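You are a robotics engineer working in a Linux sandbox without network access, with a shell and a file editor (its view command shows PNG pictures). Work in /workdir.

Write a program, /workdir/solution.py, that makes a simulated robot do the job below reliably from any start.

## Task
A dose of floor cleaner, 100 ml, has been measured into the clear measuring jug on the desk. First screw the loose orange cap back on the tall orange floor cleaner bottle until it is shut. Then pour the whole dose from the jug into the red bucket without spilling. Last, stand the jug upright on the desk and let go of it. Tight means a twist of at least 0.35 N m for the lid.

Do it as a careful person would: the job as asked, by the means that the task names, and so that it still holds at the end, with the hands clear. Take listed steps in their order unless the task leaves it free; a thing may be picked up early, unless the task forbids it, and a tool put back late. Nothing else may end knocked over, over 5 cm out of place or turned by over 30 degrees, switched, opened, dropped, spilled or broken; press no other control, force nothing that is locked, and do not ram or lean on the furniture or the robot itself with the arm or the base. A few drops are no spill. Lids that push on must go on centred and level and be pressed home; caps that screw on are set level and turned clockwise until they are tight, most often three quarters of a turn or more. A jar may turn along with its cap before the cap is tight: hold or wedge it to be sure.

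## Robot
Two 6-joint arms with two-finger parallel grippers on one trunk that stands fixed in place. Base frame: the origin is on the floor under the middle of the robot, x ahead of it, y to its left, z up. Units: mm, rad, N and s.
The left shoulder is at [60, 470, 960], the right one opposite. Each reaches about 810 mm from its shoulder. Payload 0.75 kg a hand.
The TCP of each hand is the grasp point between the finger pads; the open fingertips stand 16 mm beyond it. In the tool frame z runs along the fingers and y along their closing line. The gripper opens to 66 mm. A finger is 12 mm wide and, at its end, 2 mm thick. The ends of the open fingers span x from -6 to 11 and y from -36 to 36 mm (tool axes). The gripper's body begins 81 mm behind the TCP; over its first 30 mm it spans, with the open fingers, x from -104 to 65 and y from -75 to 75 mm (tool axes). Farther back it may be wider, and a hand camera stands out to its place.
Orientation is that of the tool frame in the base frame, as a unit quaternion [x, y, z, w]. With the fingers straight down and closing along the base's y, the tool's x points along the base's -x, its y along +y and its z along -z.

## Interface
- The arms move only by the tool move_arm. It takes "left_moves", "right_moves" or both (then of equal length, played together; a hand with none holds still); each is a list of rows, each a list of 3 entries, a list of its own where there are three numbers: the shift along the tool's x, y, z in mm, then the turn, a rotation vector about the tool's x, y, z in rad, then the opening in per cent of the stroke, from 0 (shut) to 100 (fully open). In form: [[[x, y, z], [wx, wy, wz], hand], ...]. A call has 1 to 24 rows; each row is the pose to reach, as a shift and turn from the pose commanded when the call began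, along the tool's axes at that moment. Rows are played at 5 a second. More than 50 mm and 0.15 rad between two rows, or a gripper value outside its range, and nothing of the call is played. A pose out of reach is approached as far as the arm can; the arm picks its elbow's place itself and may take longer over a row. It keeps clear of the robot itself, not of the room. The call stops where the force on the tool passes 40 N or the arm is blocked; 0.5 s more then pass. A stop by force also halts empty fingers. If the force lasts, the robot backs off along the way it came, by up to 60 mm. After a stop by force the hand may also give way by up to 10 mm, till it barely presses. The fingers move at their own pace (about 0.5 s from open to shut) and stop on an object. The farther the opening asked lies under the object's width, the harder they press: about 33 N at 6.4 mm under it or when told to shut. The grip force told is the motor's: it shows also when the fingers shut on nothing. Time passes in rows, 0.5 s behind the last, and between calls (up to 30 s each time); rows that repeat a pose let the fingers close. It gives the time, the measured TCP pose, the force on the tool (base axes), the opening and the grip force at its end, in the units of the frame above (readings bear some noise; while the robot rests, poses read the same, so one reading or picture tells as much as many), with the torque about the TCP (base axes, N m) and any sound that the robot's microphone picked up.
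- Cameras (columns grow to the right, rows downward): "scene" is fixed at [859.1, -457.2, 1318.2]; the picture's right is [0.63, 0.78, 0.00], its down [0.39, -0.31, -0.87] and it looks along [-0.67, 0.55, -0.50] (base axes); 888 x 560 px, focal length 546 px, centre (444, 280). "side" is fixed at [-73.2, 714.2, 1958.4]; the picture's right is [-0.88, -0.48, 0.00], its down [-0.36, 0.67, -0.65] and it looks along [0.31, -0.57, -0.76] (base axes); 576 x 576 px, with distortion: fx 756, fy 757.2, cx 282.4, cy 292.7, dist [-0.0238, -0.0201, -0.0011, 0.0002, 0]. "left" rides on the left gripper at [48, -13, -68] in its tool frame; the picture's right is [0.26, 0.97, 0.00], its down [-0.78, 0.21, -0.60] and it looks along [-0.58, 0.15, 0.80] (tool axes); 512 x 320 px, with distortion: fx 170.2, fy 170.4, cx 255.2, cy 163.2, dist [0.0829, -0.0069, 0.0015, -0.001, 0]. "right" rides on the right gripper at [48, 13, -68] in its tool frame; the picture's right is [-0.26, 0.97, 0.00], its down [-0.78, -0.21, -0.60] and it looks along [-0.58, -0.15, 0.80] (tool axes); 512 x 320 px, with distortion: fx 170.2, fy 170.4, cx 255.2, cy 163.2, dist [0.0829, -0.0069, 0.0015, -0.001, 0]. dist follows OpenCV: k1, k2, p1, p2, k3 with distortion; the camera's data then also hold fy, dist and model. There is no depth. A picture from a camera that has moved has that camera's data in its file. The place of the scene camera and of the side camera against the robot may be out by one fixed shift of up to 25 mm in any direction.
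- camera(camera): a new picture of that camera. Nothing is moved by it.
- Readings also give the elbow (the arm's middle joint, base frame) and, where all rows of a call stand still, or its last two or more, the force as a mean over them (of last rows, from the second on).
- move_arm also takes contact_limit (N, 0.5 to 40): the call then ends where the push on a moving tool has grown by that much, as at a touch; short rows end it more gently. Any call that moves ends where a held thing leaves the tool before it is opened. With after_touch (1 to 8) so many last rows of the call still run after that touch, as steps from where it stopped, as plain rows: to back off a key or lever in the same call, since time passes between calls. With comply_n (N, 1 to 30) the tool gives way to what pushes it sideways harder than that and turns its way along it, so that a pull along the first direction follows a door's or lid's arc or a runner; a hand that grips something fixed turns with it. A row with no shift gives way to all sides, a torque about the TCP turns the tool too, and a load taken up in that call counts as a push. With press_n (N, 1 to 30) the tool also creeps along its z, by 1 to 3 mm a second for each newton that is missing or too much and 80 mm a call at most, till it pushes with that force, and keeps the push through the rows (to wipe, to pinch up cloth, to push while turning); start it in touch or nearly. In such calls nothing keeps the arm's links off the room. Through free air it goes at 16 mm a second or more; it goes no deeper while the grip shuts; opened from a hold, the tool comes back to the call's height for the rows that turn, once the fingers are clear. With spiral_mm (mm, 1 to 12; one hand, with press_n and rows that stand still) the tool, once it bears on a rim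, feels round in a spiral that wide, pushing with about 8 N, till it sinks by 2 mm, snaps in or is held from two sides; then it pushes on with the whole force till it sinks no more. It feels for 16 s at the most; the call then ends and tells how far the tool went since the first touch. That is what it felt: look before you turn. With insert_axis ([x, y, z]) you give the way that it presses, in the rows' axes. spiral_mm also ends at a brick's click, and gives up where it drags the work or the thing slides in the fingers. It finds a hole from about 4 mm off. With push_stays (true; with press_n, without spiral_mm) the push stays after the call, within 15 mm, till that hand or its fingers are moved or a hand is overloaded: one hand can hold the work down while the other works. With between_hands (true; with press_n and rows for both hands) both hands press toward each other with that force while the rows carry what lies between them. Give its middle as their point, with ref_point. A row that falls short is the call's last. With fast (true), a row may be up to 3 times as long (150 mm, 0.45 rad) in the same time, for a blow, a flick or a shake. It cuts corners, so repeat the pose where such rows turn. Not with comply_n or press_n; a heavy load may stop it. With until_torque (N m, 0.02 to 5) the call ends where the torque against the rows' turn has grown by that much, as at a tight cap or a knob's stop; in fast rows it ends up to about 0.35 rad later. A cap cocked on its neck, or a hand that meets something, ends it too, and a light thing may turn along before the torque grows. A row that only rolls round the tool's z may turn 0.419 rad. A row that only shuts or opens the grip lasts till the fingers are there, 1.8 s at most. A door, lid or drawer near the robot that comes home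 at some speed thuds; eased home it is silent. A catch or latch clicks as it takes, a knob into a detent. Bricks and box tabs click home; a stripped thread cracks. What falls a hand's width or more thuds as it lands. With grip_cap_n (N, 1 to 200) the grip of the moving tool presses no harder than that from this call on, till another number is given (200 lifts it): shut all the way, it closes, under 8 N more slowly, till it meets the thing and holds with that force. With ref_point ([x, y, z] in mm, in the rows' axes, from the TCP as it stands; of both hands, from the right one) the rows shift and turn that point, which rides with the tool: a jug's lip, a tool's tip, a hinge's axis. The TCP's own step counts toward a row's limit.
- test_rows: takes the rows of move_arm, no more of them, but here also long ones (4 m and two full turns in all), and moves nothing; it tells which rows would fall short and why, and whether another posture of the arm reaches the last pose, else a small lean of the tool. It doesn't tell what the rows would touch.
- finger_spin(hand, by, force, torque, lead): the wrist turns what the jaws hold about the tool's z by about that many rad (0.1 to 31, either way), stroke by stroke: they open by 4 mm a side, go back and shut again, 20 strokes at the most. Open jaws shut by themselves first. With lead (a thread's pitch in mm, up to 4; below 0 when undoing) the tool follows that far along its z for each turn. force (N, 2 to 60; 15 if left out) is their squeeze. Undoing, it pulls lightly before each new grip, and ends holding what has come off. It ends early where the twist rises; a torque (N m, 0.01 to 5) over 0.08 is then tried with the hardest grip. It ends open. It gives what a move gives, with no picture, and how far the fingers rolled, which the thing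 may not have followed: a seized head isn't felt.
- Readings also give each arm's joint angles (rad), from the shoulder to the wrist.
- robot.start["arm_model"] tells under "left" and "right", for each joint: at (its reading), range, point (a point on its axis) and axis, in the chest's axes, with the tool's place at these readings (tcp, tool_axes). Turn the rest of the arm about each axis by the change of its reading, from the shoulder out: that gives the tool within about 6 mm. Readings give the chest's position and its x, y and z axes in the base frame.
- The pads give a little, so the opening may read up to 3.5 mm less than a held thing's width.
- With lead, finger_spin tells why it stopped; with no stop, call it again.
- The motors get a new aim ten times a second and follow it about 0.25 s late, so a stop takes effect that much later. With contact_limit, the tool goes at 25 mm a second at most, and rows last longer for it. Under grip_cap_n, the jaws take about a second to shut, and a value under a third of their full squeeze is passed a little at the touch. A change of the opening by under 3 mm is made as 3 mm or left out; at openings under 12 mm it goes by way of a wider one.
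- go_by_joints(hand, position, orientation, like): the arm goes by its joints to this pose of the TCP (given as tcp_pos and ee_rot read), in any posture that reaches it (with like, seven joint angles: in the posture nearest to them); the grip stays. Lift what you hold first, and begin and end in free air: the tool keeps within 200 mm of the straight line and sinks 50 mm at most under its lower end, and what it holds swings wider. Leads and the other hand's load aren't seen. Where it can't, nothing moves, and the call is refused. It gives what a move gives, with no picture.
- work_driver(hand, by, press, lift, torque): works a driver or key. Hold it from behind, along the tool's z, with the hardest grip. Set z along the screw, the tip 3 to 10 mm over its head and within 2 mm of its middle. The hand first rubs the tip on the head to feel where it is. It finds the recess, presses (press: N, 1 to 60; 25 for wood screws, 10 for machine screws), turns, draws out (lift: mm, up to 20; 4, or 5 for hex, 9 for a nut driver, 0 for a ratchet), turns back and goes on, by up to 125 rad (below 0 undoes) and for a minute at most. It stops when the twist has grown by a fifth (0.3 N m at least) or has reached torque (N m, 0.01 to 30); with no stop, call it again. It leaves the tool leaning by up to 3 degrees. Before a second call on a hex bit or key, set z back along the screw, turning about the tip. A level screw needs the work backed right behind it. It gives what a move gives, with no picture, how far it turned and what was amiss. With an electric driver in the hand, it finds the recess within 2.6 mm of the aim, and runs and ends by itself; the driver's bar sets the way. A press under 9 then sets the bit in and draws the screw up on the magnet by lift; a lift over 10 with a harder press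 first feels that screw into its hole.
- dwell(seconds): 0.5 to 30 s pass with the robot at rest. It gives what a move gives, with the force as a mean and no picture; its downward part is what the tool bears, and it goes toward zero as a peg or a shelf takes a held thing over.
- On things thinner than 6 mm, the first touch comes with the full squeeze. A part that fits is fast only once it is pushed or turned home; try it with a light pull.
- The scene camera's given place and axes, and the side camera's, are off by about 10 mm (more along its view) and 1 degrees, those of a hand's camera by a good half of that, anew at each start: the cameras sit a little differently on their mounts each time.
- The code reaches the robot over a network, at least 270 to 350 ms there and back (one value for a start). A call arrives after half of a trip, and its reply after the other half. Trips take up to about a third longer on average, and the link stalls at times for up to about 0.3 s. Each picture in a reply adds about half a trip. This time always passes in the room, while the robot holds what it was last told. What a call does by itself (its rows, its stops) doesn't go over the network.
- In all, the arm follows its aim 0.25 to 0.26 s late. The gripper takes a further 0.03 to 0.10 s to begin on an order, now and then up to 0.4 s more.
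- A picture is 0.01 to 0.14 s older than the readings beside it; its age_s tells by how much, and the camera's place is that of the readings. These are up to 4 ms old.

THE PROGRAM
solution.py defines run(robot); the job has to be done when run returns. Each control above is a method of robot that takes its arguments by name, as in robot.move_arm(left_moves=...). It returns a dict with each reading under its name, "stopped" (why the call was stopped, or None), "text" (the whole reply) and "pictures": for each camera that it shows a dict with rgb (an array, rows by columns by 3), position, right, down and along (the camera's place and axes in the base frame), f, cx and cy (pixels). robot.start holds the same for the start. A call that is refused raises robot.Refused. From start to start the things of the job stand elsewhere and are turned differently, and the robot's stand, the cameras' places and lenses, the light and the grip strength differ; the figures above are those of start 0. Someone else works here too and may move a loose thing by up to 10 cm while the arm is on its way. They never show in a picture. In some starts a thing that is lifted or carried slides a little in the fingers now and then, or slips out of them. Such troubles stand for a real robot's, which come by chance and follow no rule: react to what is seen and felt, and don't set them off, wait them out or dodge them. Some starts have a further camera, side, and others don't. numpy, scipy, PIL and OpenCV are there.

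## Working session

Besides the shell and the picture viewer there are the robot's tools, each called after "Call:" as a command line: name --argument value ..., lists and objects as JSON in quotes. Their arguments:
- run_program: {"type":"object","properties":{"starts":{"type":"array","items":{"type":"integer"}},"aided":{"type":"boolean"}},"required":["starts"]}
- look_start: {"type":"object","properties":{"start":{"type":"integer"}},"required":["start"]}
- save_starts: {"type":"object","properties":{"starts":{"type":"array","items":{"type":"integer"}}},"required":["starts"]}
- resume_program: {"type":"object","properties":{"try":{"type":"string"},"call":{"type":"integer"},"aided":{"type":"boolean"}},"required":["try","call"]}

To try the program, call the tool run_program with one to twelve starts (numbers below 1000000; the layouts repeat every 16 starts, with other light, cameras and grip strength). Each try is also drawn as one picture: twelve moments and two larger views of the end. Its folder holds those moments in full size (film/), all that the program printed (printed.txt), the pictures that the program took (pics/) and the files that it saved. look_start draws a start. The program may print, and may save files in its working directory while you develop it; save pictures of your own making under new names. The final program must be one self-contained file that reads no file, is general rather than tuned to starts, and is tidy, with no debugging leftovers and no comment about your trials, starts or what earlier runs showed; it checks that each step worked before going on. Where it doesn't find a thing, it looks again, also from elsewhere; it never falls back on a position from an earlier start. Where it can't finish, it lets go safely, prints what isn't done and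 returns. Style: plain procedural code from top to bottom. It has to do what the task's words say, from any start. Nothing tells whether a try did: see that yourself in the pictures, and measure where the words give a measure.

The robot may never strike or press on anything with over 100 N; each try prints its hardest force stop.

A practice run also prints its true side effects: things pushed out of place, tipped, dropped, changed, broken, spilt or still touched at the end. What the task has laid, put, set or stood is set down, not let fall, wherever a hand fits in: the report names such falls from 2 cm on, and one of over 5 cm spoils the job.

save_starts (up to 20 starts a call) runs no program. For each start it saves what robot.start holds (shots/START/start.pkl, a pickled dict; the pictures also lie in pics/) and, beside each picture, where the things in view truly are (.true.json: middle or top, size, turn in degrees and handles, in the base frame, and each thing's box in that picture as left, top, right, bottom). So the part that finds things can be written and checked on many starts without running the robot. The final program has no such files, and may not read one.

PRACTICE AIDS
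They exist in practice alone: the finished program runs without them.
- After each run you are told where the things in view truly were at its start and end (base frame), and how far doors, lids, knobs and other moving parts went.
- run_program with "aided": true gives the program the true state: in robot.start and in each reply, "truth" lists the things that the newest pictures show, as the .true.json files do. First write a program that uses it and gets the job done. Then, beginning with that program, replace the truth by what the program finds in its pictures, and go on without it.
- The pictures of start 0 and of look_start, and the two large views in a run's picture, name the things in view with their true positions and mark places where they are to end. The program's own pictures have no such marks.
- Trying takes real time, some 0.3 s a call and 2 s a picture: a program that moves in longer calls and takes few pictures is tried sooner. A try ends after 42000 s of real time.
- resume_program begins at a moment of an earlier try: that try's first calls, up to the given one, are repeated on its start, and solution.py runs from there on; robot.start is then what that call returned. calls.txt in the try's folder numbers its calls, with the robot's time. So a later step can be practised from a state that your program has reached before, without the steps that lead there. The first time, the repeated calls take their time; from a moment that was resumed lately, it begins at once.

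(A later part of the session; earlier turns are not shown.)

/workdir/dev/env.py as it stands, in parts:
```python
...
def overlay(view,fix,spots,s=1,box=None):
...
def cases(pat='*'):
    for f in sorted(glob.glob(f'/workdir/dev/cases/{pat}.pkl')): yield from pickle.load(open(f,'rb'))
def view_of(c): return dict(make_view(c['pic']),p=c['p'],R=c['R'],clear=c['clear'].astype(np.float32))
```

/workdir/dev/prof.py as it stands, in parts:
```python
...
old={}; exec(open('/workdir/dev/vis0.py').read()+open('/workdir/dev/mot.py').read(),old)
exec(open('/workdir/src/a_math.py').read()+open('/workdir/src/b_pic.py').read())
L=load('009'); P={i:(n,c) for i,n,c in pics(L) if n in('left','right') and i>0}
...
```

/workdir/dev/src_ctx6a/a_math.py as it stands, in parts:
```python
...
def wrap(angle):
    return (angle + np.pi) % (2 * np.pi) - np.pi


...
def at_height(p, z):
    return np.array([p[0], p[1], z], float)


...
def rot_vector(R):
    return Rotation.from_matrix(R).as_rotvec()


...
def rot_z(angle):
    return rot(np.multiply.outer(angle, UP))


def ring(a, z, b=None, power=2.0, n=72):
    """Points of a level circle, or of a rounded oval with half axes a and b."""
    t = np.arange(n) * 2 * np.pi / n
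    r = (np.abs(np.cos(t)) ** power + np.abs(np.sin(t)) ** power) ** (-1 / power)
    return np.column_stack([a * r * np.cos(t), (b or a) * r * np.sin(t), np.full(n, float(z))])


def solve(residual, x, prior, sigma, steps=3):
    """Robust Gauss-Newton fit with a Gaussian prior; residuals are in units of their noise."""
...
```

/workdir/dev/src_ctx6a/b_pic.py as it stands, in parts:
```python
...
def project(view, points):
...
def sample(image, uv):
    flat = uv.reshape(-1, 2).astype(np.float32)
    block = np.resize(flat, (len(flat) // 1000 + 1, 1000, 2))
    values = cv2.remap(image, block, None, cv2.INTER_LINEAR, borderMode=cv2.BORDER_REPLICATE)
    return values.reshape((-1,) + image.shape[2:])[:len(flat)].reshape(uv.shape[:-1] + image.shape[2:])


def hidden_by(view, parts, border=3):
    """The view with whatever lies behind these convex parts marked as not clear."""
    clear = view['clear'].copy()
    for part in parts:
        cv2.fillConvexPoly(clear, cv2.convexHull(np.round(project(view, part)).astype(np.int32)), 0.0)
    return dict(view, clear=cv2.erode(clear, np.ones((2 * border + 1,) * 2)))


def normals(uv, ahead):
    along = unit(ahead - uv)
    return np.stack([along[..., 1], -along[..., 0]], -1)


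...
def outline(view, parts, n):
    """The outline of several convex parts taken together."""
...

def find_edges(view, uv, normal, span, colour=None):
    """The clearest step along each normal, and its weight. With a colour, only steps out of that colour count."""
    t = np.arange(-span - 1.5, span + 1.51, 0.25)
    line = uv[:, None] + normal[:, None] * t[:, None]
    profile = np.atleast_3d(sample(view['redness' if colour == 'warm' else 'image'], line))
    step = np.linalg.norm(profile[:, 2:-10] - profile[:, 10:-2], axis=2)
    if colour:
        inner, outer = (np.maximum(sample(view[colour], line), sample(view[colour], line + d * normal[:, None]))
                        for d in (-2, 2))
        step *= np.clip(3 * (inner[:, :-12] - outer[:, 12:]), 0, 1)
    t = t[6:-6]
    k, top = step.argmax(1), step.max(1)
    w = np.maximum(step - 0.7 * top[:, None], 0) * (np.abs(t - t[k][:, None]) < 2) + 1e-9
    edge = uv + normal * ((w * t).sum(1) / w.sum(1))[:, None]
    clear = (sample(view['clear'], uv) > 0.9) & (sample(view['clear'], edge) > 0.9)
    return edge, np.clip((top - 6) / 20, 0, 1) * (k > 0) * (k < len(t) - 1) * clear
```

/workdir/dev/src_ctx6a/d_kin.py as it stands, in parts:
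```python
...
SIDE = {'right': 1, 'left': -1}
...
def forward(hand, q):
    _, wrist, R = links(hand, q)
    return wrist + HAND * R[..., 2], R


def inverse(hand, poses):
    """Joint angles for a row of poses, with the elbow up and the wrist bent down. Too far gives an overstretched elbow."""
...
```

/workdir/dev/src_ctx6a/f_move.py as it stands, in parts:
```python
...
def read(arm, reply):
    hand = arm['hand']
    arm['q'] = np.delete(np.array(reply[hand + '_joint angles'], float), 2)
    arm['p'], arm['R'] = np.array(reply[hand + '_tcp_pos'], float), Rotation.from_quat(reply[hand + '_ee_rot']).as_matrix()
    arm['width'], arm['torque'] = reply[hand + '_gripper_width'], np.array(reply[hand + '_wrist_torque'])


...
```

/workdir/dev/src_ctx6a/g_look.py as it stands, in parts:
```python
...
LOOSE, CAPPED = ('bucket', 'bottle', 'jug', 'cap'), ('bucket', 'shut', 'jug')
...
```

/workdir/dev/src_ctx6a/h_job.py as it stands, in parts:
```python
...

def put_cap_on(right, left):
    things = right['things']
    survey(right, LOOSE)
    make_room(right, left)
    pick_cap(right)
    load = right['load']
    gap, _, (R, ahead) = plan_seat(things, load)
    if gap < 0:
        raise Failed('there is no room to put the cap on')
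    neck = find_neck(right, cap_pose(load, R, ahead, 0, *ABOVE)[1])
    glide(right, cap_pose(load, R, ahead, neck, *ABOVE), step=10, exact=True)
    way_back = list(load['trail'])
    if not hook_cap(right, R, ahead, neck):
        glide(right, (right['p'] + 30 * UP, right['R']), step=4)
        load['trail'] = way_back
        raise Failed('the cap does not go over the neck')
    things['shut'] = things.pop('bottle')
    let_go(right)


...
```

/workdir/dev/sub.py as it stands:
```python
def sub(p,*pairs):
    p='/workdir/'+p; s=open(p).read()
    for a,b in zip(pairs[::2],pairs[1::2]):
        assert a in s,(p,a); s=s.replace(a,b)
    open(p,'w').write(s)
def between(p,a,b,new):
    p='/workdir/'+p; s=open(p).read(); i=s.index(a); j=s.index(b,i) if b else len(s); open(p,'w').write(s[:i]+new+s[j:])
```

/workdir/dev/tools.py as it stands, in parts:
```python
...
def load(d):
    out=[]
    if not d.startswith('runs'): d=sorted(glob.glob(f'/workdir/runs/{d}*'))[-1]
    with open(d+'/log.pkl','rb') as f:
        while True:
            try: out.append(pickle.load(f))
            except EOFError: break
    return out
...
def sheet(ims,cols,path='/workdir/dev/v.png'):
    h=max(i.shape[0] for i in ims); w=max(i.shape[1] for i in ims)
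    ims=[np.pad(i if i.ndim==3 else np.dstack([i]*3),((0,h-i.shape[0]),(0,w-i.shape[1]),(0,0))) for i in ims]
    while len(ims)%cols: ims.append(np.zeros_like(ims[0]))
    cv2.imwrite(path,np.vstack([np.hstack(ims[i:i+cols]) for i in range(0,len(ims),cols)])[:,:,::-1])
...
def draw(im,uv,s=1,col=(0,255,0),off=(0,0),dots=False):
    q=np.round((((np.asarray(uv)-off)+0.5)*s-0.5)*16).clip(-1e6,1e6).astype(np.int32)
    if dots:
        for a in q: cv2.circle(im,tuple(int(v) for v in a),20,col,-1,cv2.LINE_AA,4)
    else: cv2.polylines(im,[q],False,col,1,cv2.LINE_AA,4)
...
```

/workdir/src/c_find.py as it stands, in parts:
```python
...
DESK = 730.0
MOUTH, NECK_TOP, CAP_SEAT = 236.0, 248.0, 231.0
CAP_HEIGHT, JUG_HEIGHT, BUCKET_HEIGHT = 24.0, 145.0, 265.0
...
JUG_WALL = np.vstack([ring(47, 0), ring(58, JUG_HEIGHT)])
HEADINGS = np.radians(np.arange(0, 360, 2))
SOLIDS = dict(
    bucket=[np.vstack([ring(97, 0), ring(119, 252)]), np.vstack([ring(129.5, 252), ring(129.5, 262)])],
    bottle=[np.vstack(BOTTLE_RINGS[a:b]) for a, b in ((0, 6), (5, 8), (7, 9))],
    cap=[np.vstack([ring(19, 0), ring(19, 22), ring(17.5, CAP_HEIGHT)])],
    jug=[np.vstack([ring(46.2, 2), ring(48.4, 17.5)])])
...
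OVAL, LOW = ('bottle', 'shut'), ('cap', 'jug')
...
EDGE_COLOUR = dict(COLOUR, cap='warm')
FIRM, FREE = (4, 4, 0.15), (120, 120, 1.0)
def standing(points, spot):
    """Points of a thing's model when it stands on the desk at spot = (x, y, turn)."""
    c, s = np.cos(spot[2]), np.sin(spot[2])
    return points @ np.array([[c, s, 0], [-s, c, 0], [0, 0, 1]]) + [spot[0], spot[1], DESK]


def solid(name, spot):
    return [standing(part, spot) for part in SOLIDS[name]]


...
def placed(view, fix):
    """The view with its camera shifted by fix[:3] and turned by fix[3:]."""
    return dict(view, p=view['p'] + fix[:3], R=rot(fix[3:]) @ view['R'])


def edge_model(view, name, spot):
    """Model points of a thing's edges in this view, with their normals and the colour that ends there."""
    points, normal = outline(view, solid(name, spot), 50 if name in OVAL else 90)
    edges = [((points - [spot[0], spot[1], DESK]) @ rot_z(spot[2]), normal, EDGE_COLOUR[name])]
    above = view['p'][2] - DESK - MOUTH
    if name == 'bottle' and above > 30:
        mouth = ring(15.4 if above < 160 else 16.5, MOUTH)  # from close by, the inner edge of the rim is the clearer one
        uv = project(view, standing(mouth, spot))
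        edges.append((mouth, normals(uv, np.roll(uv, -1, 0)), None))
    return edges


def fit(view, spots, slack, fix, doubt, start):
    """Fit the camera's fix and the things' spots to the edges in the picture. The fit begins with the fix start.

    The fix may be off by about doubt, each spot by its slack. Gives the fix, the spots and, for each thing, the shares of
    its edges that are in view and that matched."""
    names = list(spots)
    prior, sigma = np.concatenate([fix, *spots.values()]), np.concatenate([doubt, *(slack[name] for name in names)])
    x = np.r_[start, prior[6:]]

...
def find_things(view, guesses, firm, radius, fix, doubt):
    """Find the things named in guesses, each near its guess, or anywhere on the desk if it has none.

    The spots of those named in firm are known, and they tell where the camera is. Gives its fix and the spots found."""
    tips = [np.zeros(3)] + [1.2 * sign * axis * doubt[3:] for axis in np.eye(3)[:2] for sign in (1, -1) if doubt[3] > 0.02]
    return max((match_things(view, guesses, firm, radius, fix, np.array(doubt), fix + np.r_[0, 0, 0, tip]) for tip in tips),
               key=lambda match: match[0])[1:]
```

View /workdir/dev/v.png

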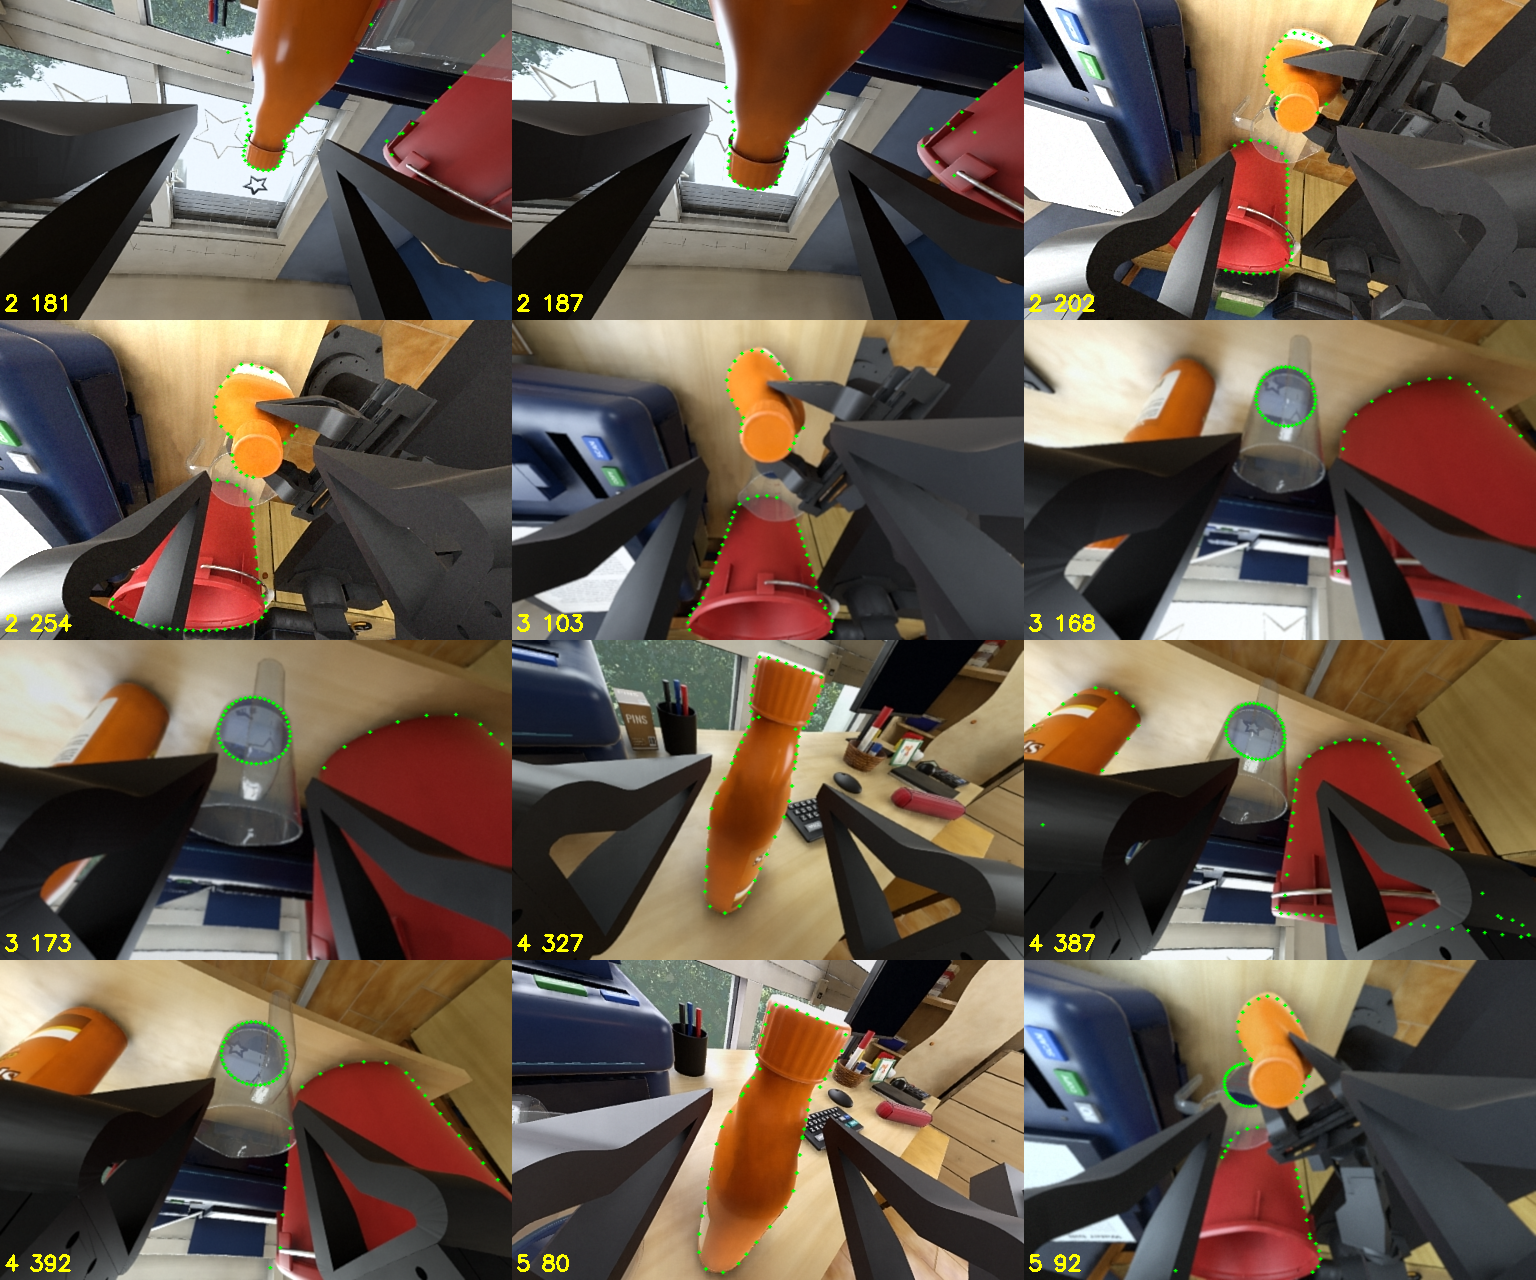

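```bash
cd /workdir && cat > /tmp/ed.py <<'E'
exec(open('/workdir/dev/sub.py').read())
between('src/b_pic.py','def find_edges','    t = t[6:-6]','''def find_edges(view, uv, normal, span, colour):
    """The clearest step along each normal, and its weight.

    With a colour, only steps out of that colour count; 'glint' asks for a thin bright line instead."""
    t = np.arange(-span - 1.5, span + 1.51, 0.25)
    line = uv[:, None] + normal[:, None] * t[:, None]
    profile = np.atleast_3d(sample(view['redness' if colour == 'warm' else 'image'], line))
    step = np.linalg.norm(profile[:, 2:-10] - profile[:, 10:-2], axis=2)
    if colour == 'glint':
        step = (profile[:, 6:-6] - np.maximum(profile[:, :-12], profile[:, 12:])).sum(2).clip(0)
    elif colour:
        inner, outer = (np.maximum(sample(view[colour], line), sample(view[colour], line + d * normal[:, None]))
                        for d in (-2, 2))
        step *= np.clip(3 * (inner[:, :-12] - outer[:, 12:]), 0, 1)
''')
between('src/c_find.py','def edge_model','def fit(','''def edge_model(view, name, spot):
    """Model points of a thing's edges in this view, with their normals and the colour that ends there."""
    points, normal = outline(view, solid(name, spot), 50 if name in OVAL else 90)
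    edges = [((points - [spot[0], spot[1], DESK]) @ rot_z(spot[2]), normal, EDGE_COLOUR[name])]
    above, rim, colour = view['p'][2] - DESK - MOUTH, None, None
    if name == 'bottle' and above > 30:
        rim = ring(15.4 if above < 160 else 16.5, MOUTH)  # from close by, the inner edge of the rim is the clearer one
    elif name == 'jug' and np.linalg.norm(view['p'] - at_height(spot, DESK + JUG_HEIGHT)) < 230:
        rim, colour = JUG_RIM, 'glint'
    if rim is not None:
        uv = project(view, standing(rim, spot))
        edges.append((rim, normals(uv, uv + np.gradient(uv, axis=0)), colour))
    return edges


''')
sub('src/c_find.py',"HEADINGS =","JUG_RIM = ring(58, JUG_HEIGHT)[6:-5]\nHEADINGS =")
E
python3 /tmp/ed.py; cat > /tmp/l.py <<'E'
exec(open('/workdir/dev/env.py').read())
D=np.array((25,25,7,.05,.05,.04)); ims=[]; FIRM=(.5,.5,.02)
for c in cases():
    if c['name']!='jug': continue
    v=view_of(c); K=c['things']; T=dict(c['truth']); T['shut']=T['bottle']; T={k:T[k] for k in K}
    f,s=find_things(v,T,set(T),60,np.zeros(6),D); w=placed(v,f)
    def res(x):
        P=standing(ring(x[0],x[1])[6:-5],s['jug']); return project(w,P)
    uv=res([58,145]); nr=normals(uv,uv+np.gradient(uv,axis=0)); e,wt=find_edges(v,uv,nr,4,'glint')
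    x=solve(lambda x:((res(x)-e)*nr).sum(1)*wt/.5,[58,145],np.array([58,145.]),[10,10])
    print(c['run'][-1],c['n'],f[:3].round(0),f[3:],list(s),x,wt.mean())
    im=overlay(v,f,s,3,(130,30,386,230)); draw(im,e[wt>.3],3,(255,0,0),(130,30),True); ims.append(im)
sheet(ims,2)
E
python3 /tmp/l.py; python3 dev/loctest.py "n=='jug'"; python3 /tmp/l.py >/dev/null
```

```text
3 168 [ 2.  1. -5.] [ 0.02 -0.01 -0.05] ['bucket', 'jug', 'shut'] [ 57.83 145.11] 0.66442674
3 173 [ 1. -2. -4.] [ 0.03 -0.01 -0.04] ['bucket', 'jug'] [ 57.95 144.97] 0.5491595
4 387 [15. 25. -4.] [0.02 0.06 0.01] ['jug'] [ 57.79 144.77] 0.5016818
4 392 [15. 11. -3.] [0.01 0.07 0.09] ['bucket', 'jug', 'shut'] [ 57.4  144.96] 0.50623
3 168 l jug d [-0.  5. -0.] fix [  1. -11.  -5.] [ 0.03 -0.01 -0.  ] ref [ 2.  1. -5.] [ 0.02 -0.01 -0.05] uu huu 0.9
3 173 l jug d [-0.  2. -0.] fix [ -1. -17.  -4.] [ 0.03 -0.01 -0.01] ref [ 1. -2. -4.] [ 0.03 -0.01 -0.04] u uu 1.0
4 387 l jug d [-1.  6. -4.] fix [6. 2. 2.] [0.04 0.09 0.05] ref [15. 25. -4.] [0.02 0.06 0.01] uu u 0.7
4 392 l jug d [-0. -3.  0.] fix [ 2. 11. -4.] [0.01 0.06 0.04] ref [15. 11. -3.] [0.01 0.07 0.09] huu huu 0.7
```

View /workdir/dev/v.png

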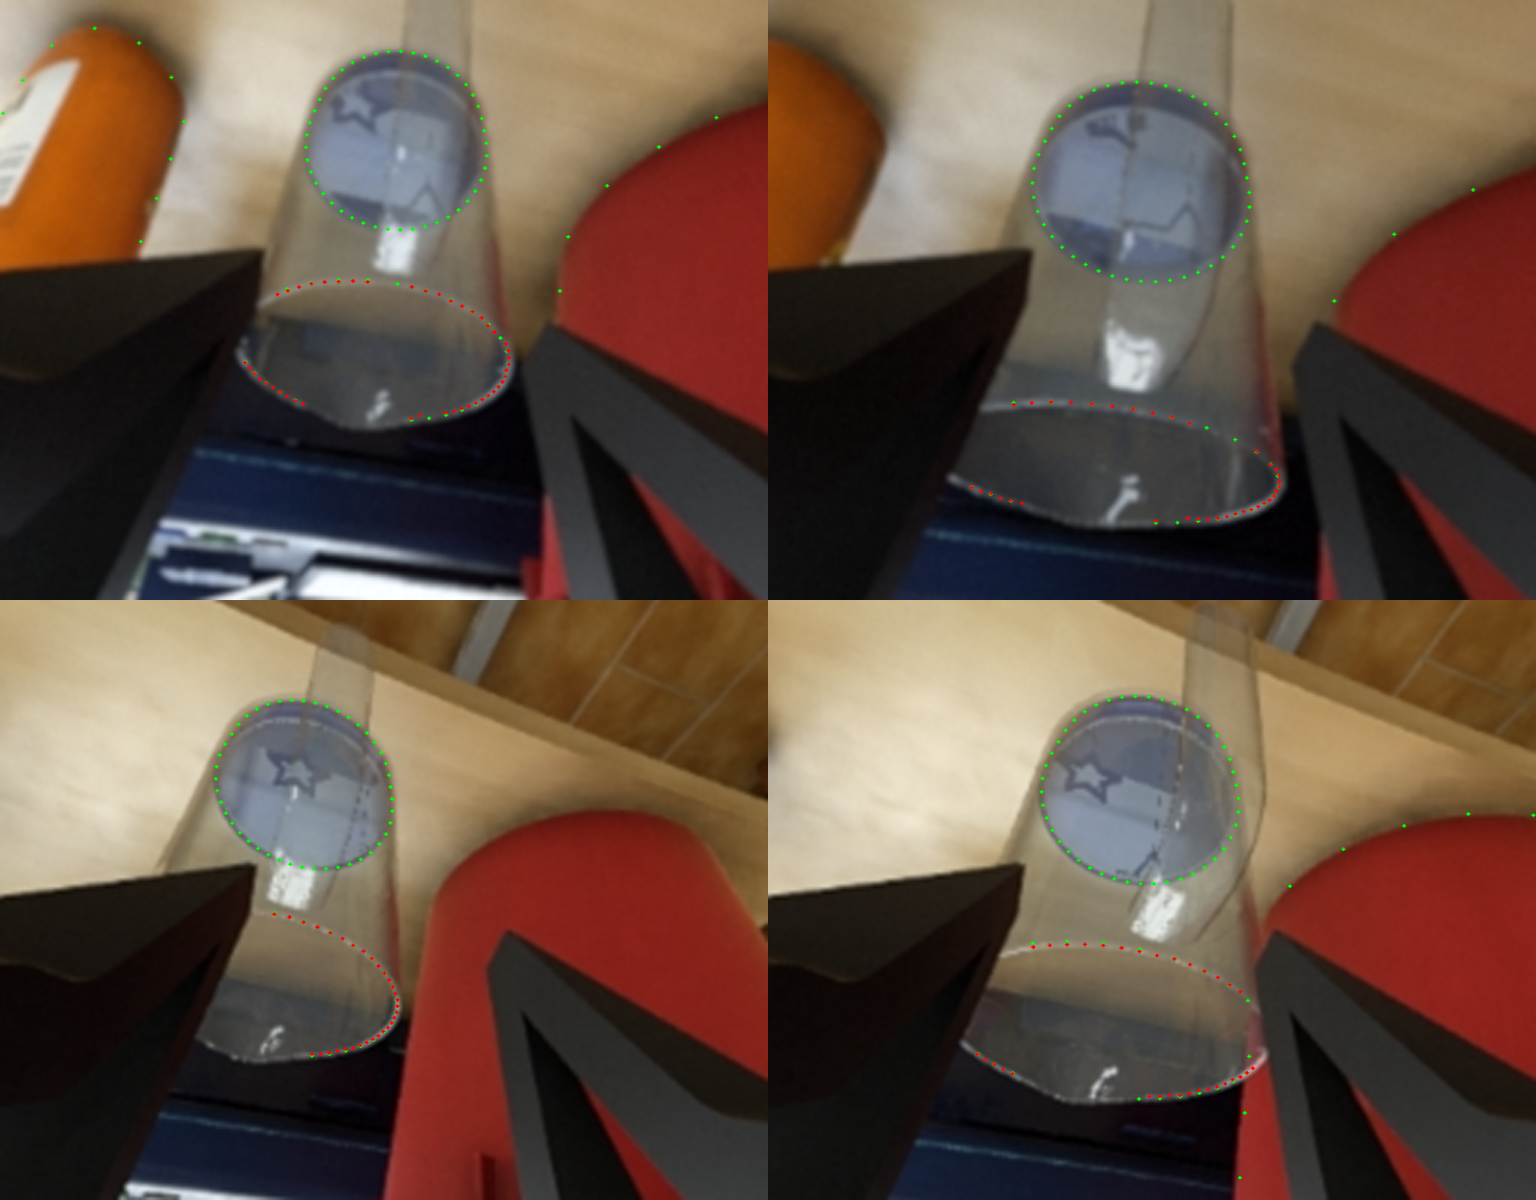

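```bash
cd /workdir && cat > dev/survtest.py <<'E'
# usage: survtest.py [filter] : survey views (right hand, fixed cams), all things free
exec(open('/workdir/dev/env.py').read())
FIL=sys.argv[1] if len(sys.argv)>1 else 'True'; ims=[]
for c in cases():
    if c['name'] or c['caller'][0 if c['cam'] not in SIDE else 1]!='survey' or c['cam']=='left' or not eval(FIL): continue
    v=view_of(c); names=LOOSE if 'put_cap_on' in c['caller'] else CAPPED; T=dict(c['truth']); T['shut']=T['bottle']
    hand=c['cam'] in SIDE; D=np.array((25,25,7,.05,.05,.04) if hand else (.01,.01,15,.015,.015,1e-5))
    t=time.time(); f,s=find_things(v,{n:c['things'].get(n) if hand else None for n in names},(),50,np.zeros(6),D); t=time.time()-t
    print(c['run'][2:3]+c['run'][-1],c['n'],c['cam'][:2],'%.0f'%f[2],' '.join(f'{n}{(s[n]-T[n])[:2].round().astype(int)}'+('%.2f'%(wrap(2*(s[n][2]-T[n][2]))/2) if n in OVAL else '') if n in s else '-'+n for n in names),'%.0f'%t)
    im=overlay(v,f,s); cv2.putText(im,c['run'][-1]+' '+str(c['n']),(4,310),0,.7,(255,255,0),2); ims.append(im)
sheet(ims[:12],3)
E
python3 dev/survtest.py "c['cam']=='right'"; python3 dev/survtest.py "c['cam']!='right' and c['n']<200"|head -30; python3 dev/survtest.py "c['cam']=='right' and 'put_cap_on' not in c['caller']" > /dev/null
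```

```text
91 6 ri -2 bucket[ 24 -12] shut[-13 -20]-1.19 jug[ 11 -11] 2
91 8 ri 17 bucket[ 19 -15] shut[ -7 -17]-0.01 -jug 1
91 68 ri -1 bucket[16 -6] shut[-2 -7]-0.03 jug[ 5 -8] 0
22 5 ri -3 bucket[ 13 -18] bottle[  2 -16]-0.03 jug[  5 -15] -cap 1
22 7 ri -7 -bucket bottle[  0 -17]-0.03 jug[  3 -17] cap[ -2 -12] 1
22 55 ri -3 bucket[ 12 -20] bottle[ -2 -18]-0.04 jug[  3 -16] -cap 1
22 57 ri -7 -bucket bottle[  1 -13]-0.02 jug[  6 -13] cap[ 0 -9] 1
22 163 ri -6 bucket[ 15 -20] shut[  2 -16]-0.01 jug[  6 -18] 1
22 170 ri -6 bucket[ 17 -17] shut[  3 -12]0.00 jug[  8 -14] 1
22 177 ri -4 bucket[ 17 -15] shut[  3 -12]-0.00 jug[  8 -13] 1
22 230 ri -4 bucket[ 16 -17] shut[  2 -12]0.02 jug[  7 -14] 1
23 6 ri -1 bucket[-14   1] bottle[1 2]0.08 jug[-6  0] -cap 1
23 8 ri -5 -bucket bottle[-2  1]0.16 jug[-9 -1] cap[ 3 -3] 1
23 80 ri 2 -bucket shut[-1  2]0.06 jug[-9  0] 1
24 5 ri -2 bucket[1 7] bottle[-7 -1]0.02 jug[-4  1] -cap 1
24 7 ri -1 bucket[9 3] bottle[-2  0]-0.02 jug[0 1] cap[-3  2] 1
24 124 ri -2 bucket[0 8] bottle[-6  1]0.03 jug[-4  2] -cap 1
24 131 ri -1 bucket[ 7 12] bottle[-1  3]0.02 jug[2 4] cap[1 5] 1
24 218 ri -8 bucket[32 35] bottle[3 5]0.03 jug[9 8] -cap 1
24 220 ri -6 bucket[36 38] bottle[7 5]0.04 jug[11  9] cap[9 6] 1
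24 317 ri -1 bucket[3 1] shut[-5 -3]-0.02 jug[-1 -4] 1
25 5 ri -4 bucket[ 8 -7] bottle[-1 -8]0.03 jug[  1 -10] -cap 1
25 7 ri 0 -bucket bottle[ 5 -9]-0.06 jug[  7 -13] cap[ 3 -9] 1
25 70 ri -1 bucket[ 6 -7] shut[-2 -8]-0.00 jug[  0 -11] 1
91 3 si -6 bucket[ -1 -19] shut[  1 -22]0.02 jug[  1 -20] 0
91 4 sc -2 bucket[ 1 -7] shut[-1 -7]-0.01 jug[ 2 -5] 0
91 65 si -5 bucket[ -2 -20] shut[  0 -23]0.05 jug[  0 -21] 0
91 66 sc -1 bucket[-2 -9] shut[-4 -9]0.01 jug[-2 -8] 0
91 106 si -5 bucket[ -2 -20] shut[  0 -23]0.04 jug[  0 -21] 0
91 107 sc -1 bucket[ 0 -8] shut[-2 -8]0.02 jug[ 0 -7] 0
91 144 si -5 bucket[ -3 -20] shut[ -2 -23]0.04 jug[ -3 -21] 0
91 145 sc -4 bucket[ 7 -1] shut[6 0]0.01 jug[8 2] 0
22 2 si 3 bucket[ 6 11] bottle[ 2 14]0.02 jug[ 3 12] cap[ 2 12] 0
22 3 sc -6 bucket[ 5 -7] bottle[ 5 -5]0.00 jug[ 5 -7] cap[ 5 -7] 0
22 52 si 2 bucket[ 6 10] bottle[ 1 13]0.03 jug[ 4 11] cap[ 3 11] 0
22 53 sc -6 bucket[  7 -15] bottle[  7 -11]0.02 jug[  7 -15] cap[  8 -15] 0
22 159 si 4 bucket[12  6] shut[7 8]0.04 -jug 0
22 160 sc -6 bucket[  6 -13] shut[  7 -11]-0.01 jug[  6 -13] 0
22 167 si 5 bucket[8 9] shut[ 2 13]0.03 jug[ 5 11] 0
22 168 sc -6 bucket[  4 -10] shut[ 4 -8]0.00 jug[  4 -10] 0
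22 174 si 5 bucket[8 8] shut[ 3 12]0.04 jug[ 5 10] 0
22 175 sc -7 bucket[  6 -15] shut[  6 -12]0.00 jug[  5 -14] 0
23 3 si 14 bucket[9 6] bottle[16 12]0.00 jug[14  7] cap[15 11] 0
23 4 sc -19 bucket[11  6] bottle[11  6]0.03 jug[12  5] cap[12  5] 0
23 77 si 17 bucket[12  6] shut[19 13]-0.01 jug[17  8] 0
23 78 sc -19 bucket[11  6] -shut jug[12  5] 0
23 141 si 17 bucket[11  5] shut[18 13]0.01 jug[17  7] 0
23 142 sc -19 bucket[13  6] shut[13  6]0.01 jug[14  5] 0
23 158 si 18 bucket[11  6] shut[19 14]0.01 jug[18  8] 0
23 159 sc -19 bucket[13  6] shut[13  6]0.01 jug[14  4] 0
24 2 si -5 bucket[-6 25] bottle[-4 23]0.01 -jug cap[-6 25] 0
24 3 sc -9 bucket[-1 10] bottle[-4 10]-0.06 jug[-3 10] cap[-5 10] 0
24 121 si -3 bucket[-3 27] bottle[-1 23]0.02 jug[-2 26] cap[-82  58] 0
24 122 sc -11 bucket[ 2 11] bottle[-2 12]-0.01 jug[ 0 11] cap[-81  44] 0
```

View /workdir/dev/v.png

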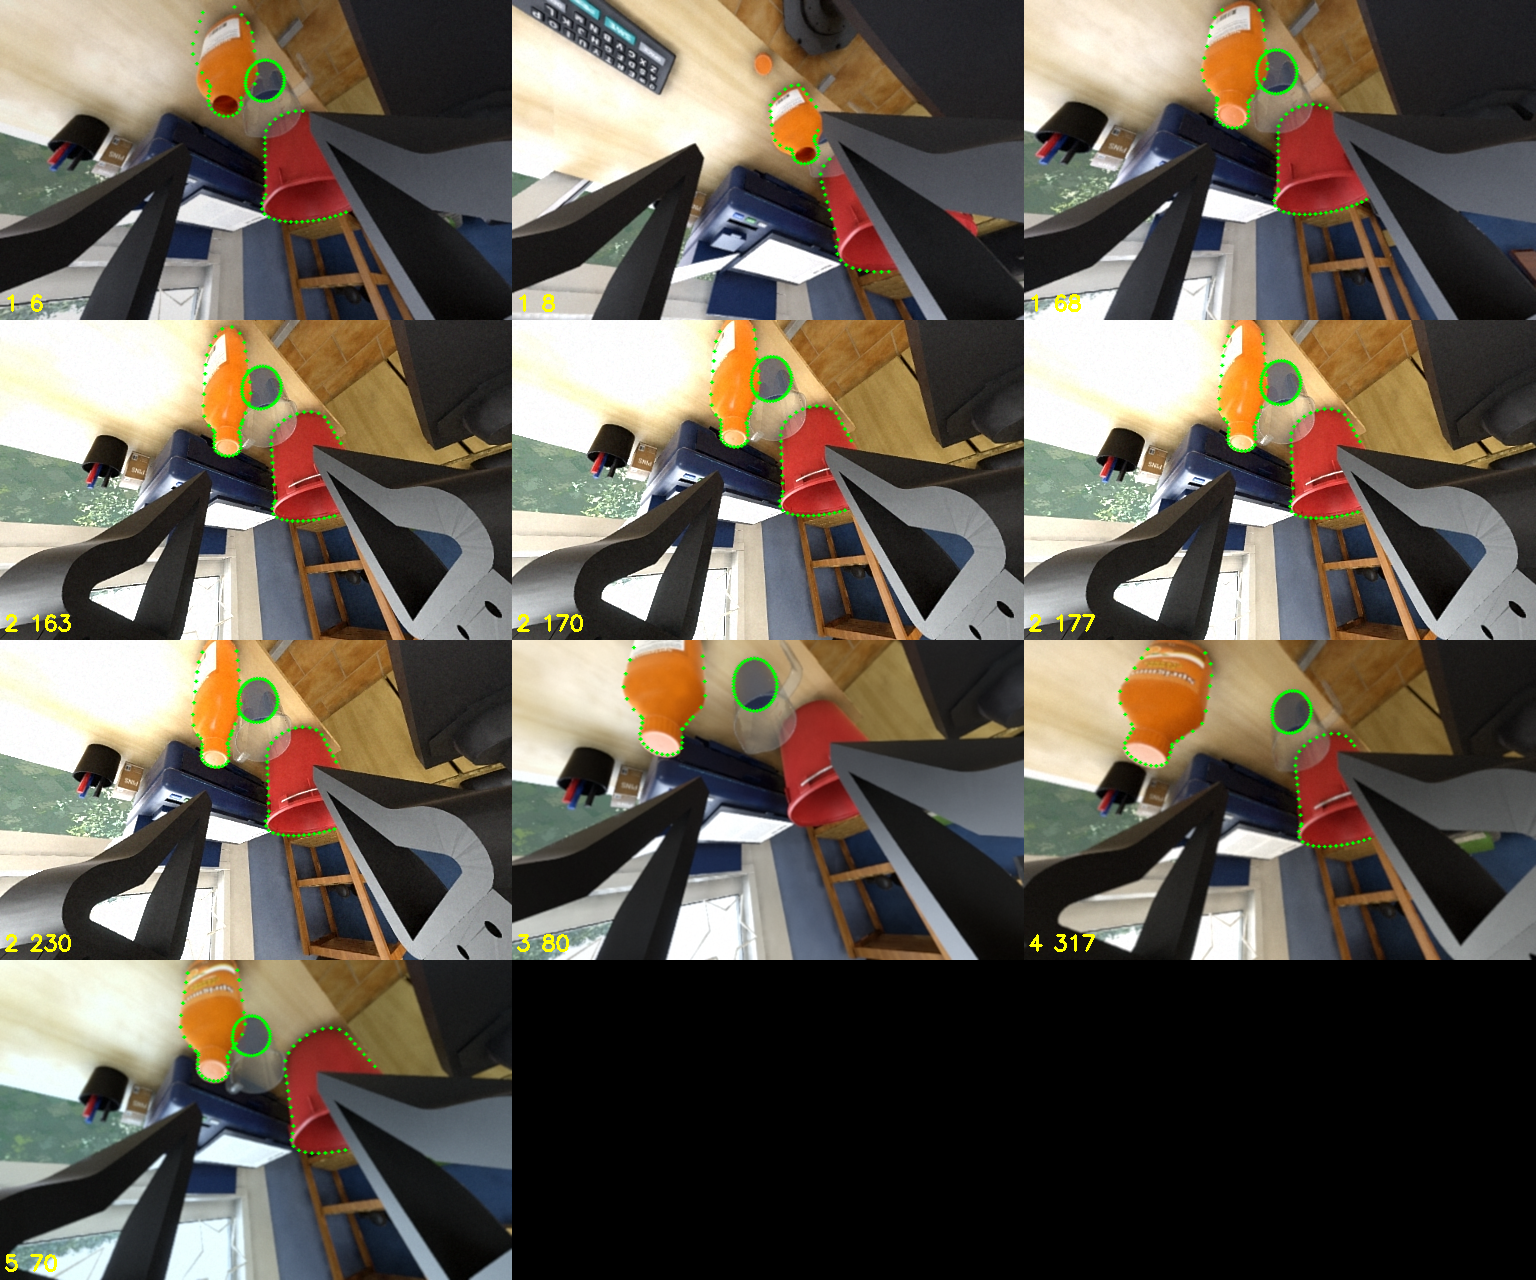

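```bash
cd /workdir && cat > dev/reffix.py <<'E'
# true fixes of all hand views (with true spots) -> /tmp/ref.pkl
exec(open('/workdir/dev/env.py').read())
FIRM=(.5,.5,.02); D=np.array((25,25,7,.05,.05,.05)); O=[]
for c in cases():
    if c['cam'] not in SIDE or c['caller'][0] != 'look': continue
    T=dict(c['truth']); T['shut']=T['bottle']; names=[n for n in c['things'] if n in T and not (n=='cap' and c['load'])]
    if 'shut' in names and 'bottle' in names: names.remove('bottle')
    v=view_of(c)
    if c['load']: v=hidden_by(v,[c['tcp'][0]+(c['load']['p']+SOLIDS[c['load']['name']][0]@c['load']['R'].T)@c['tcp'][1].T],0)
    f,s=find_things(v,{n:T[n] for n in names},set(names),60,np.zeros(6),D)
    O.append(dict(run=c['run'],n=c['n'],hand=c['cam'],tcp=c['tcp'],eye=v['p'],fix=f,k=len(s)))
pickle.dump(O,open('/tmp/ref.pkl','wb'))
E
python3 dev/reffix.py; cat > /tmp/l.py <<'E'
exec(open('/workdir/dev/env.py').read())
O=pickle.load(open('/tmp/ref.pkl','rb'))
def jac(hand,q,eye):
    p,R=forward(hand,q); J=[]
    for d in np.eye(6)*1e-4:
        p1,R1=forward(hand,q+d); w=rot_vector(R1@R.T); J.append(np.r_[p1-p+np.cross(w,eye-p),w]/1e-4)
    return np.array(J).T
N=np.array([3,3,2,.01,.01,.015])
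for key in sorted({(o['run'],o['hand']) for o in O}):
    S=[o for o in O if (o['run'],o['hand'])==key and o['k']>=2]
    if len(S)<4: continue
    A=[];b=[]
    for o in S:
        q=inverse(o['hand'],[o['tcp']])[0]; J=jac(o['hand'],q,o['eye']); Jt=jac(o['hand'],q,o['tcp'][0]-150*o['tcp'][1][:,2]); R=o['tcp'][1]
        sag=J*Jt[2]/400   # deflection per joint under a weight at the hand
        mount=np.vstack([np.zeros((3,3)),R])
        A.append(np.column_stack([J,sag[:,1:5],mount])/N[:,None]); b.append(o['fix']/N)
    A=np.vstack(A); b=np.concatenate(b); out=[]
    for sig in ([.03]*6+[1e-6]*7,[.03]*6+[.02]*4+[1e-6]*3,[.03]*6+[.02]*4+[.015]*3):
        sig=np.array(sig); x=solve(lambda x:A@x-b,np.zeros(13),np.zeros(13),sig,6); r=((A@x-b).reshape(-1,6)*N*[1,1,1,1e3,1e3,1e3]); out.append((np.median(np.abs(r),0)*1.5).round().astype(int))
    print(key[0][-6:],key[1][0],len(S),'raw',np.sqrt(((b.reshape(-1,6)*N*[1,1,1,1e3,1e3,1e3])**2).mean(0)).round().astype(int),*out,(x*1e3).round().astype(int))
E
python3 /tmp/l.py
```

```text
start1 l 8 raw [ 8  6  6 31 26 23] [ 6  2  1  4 14 13] [ 6  2  1  4 14 13] [ 6  2  1  7  5 15] [-18  -5   5   2  -2 -25  -8   0   1   0  -5  15  13]
start1 r 6 raw [ 3  1  2  6 13 52] [3 1 1 3 1 8] [3 1 1 3 1 8] [3 0 1 4 1 8] [ -2   8  -6  11   5 -40  -1   3   0   1  -2   1 -10]
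start2 l 11 raw [ 7  5  3 25 26 30] [ 4  2  2  9  8 14] [ 4  2  2  9  9 13] [ 4  3  2 10  8 12] [ -9  -1  14  32  -5 -25   7  -5  -3   0  -4   1   4]
start2 r 19 raw [ 4  6  6 34 14 40] [ 5  1  2  8  7 10] [ 5  1  2  8  7 10] [ 4  1  2  6 10  8] [  2   5   3  16 -47 -13   0  -7  -3   5  -5   0 -17]
start3 l 8 raw [ 6  2  5 19 27 39] [ 4  2  3  3 11  6] [ 4  2  3  4 10  7] [3 2 3 5 5 8] [  5  -4   6 -19 -15 -23  -8  -3   0   0  -6   1  12]
start3 r 8 raw [ 6  4  4 66 26 63] [4 3 2 8 6 4] [4 3 2 7 6 4] [4 2 2 7 4 4] [-11 -12  21  56 -49  41  -1   1  -1   1   0   2   6]
start4 l 4 raw [ 8  8  3 17 68 56] [3 2 1 4 9 5] [3 2 1 4 9 4] [3 2 1 6 4 5] [-45   2   9  63  19   6   2  -4   0   0  -4   4   2]
start4 r 22 raw [ 5  5  6 10 25 17] [ 4  3  3 10 17  8] [ 4  3  3 11 17  8] [ 4  3  2  5 13  9] [-15  11  14  29   1 -13   3  13  -3   1   5  12  -7]
start5 l 16 raw [ 3  5  4 17 26 27] [ 1  2  1 11  7  6] [ 1  2  1 11  7  6] [1 2 2 5 4 9] [ 10  14  -3 -16 -23  30  14 -17   2   9   1 -14  -7]
start5 r 8 raw [ 2  2  4 12 13 24] [1 2 2 3 4 6] [1 1 2 3 4 6] [1 1 2 3 4 5] [ -6   5   7  24 -15 -20   2  -1  -1   1   5   2  -7]
```

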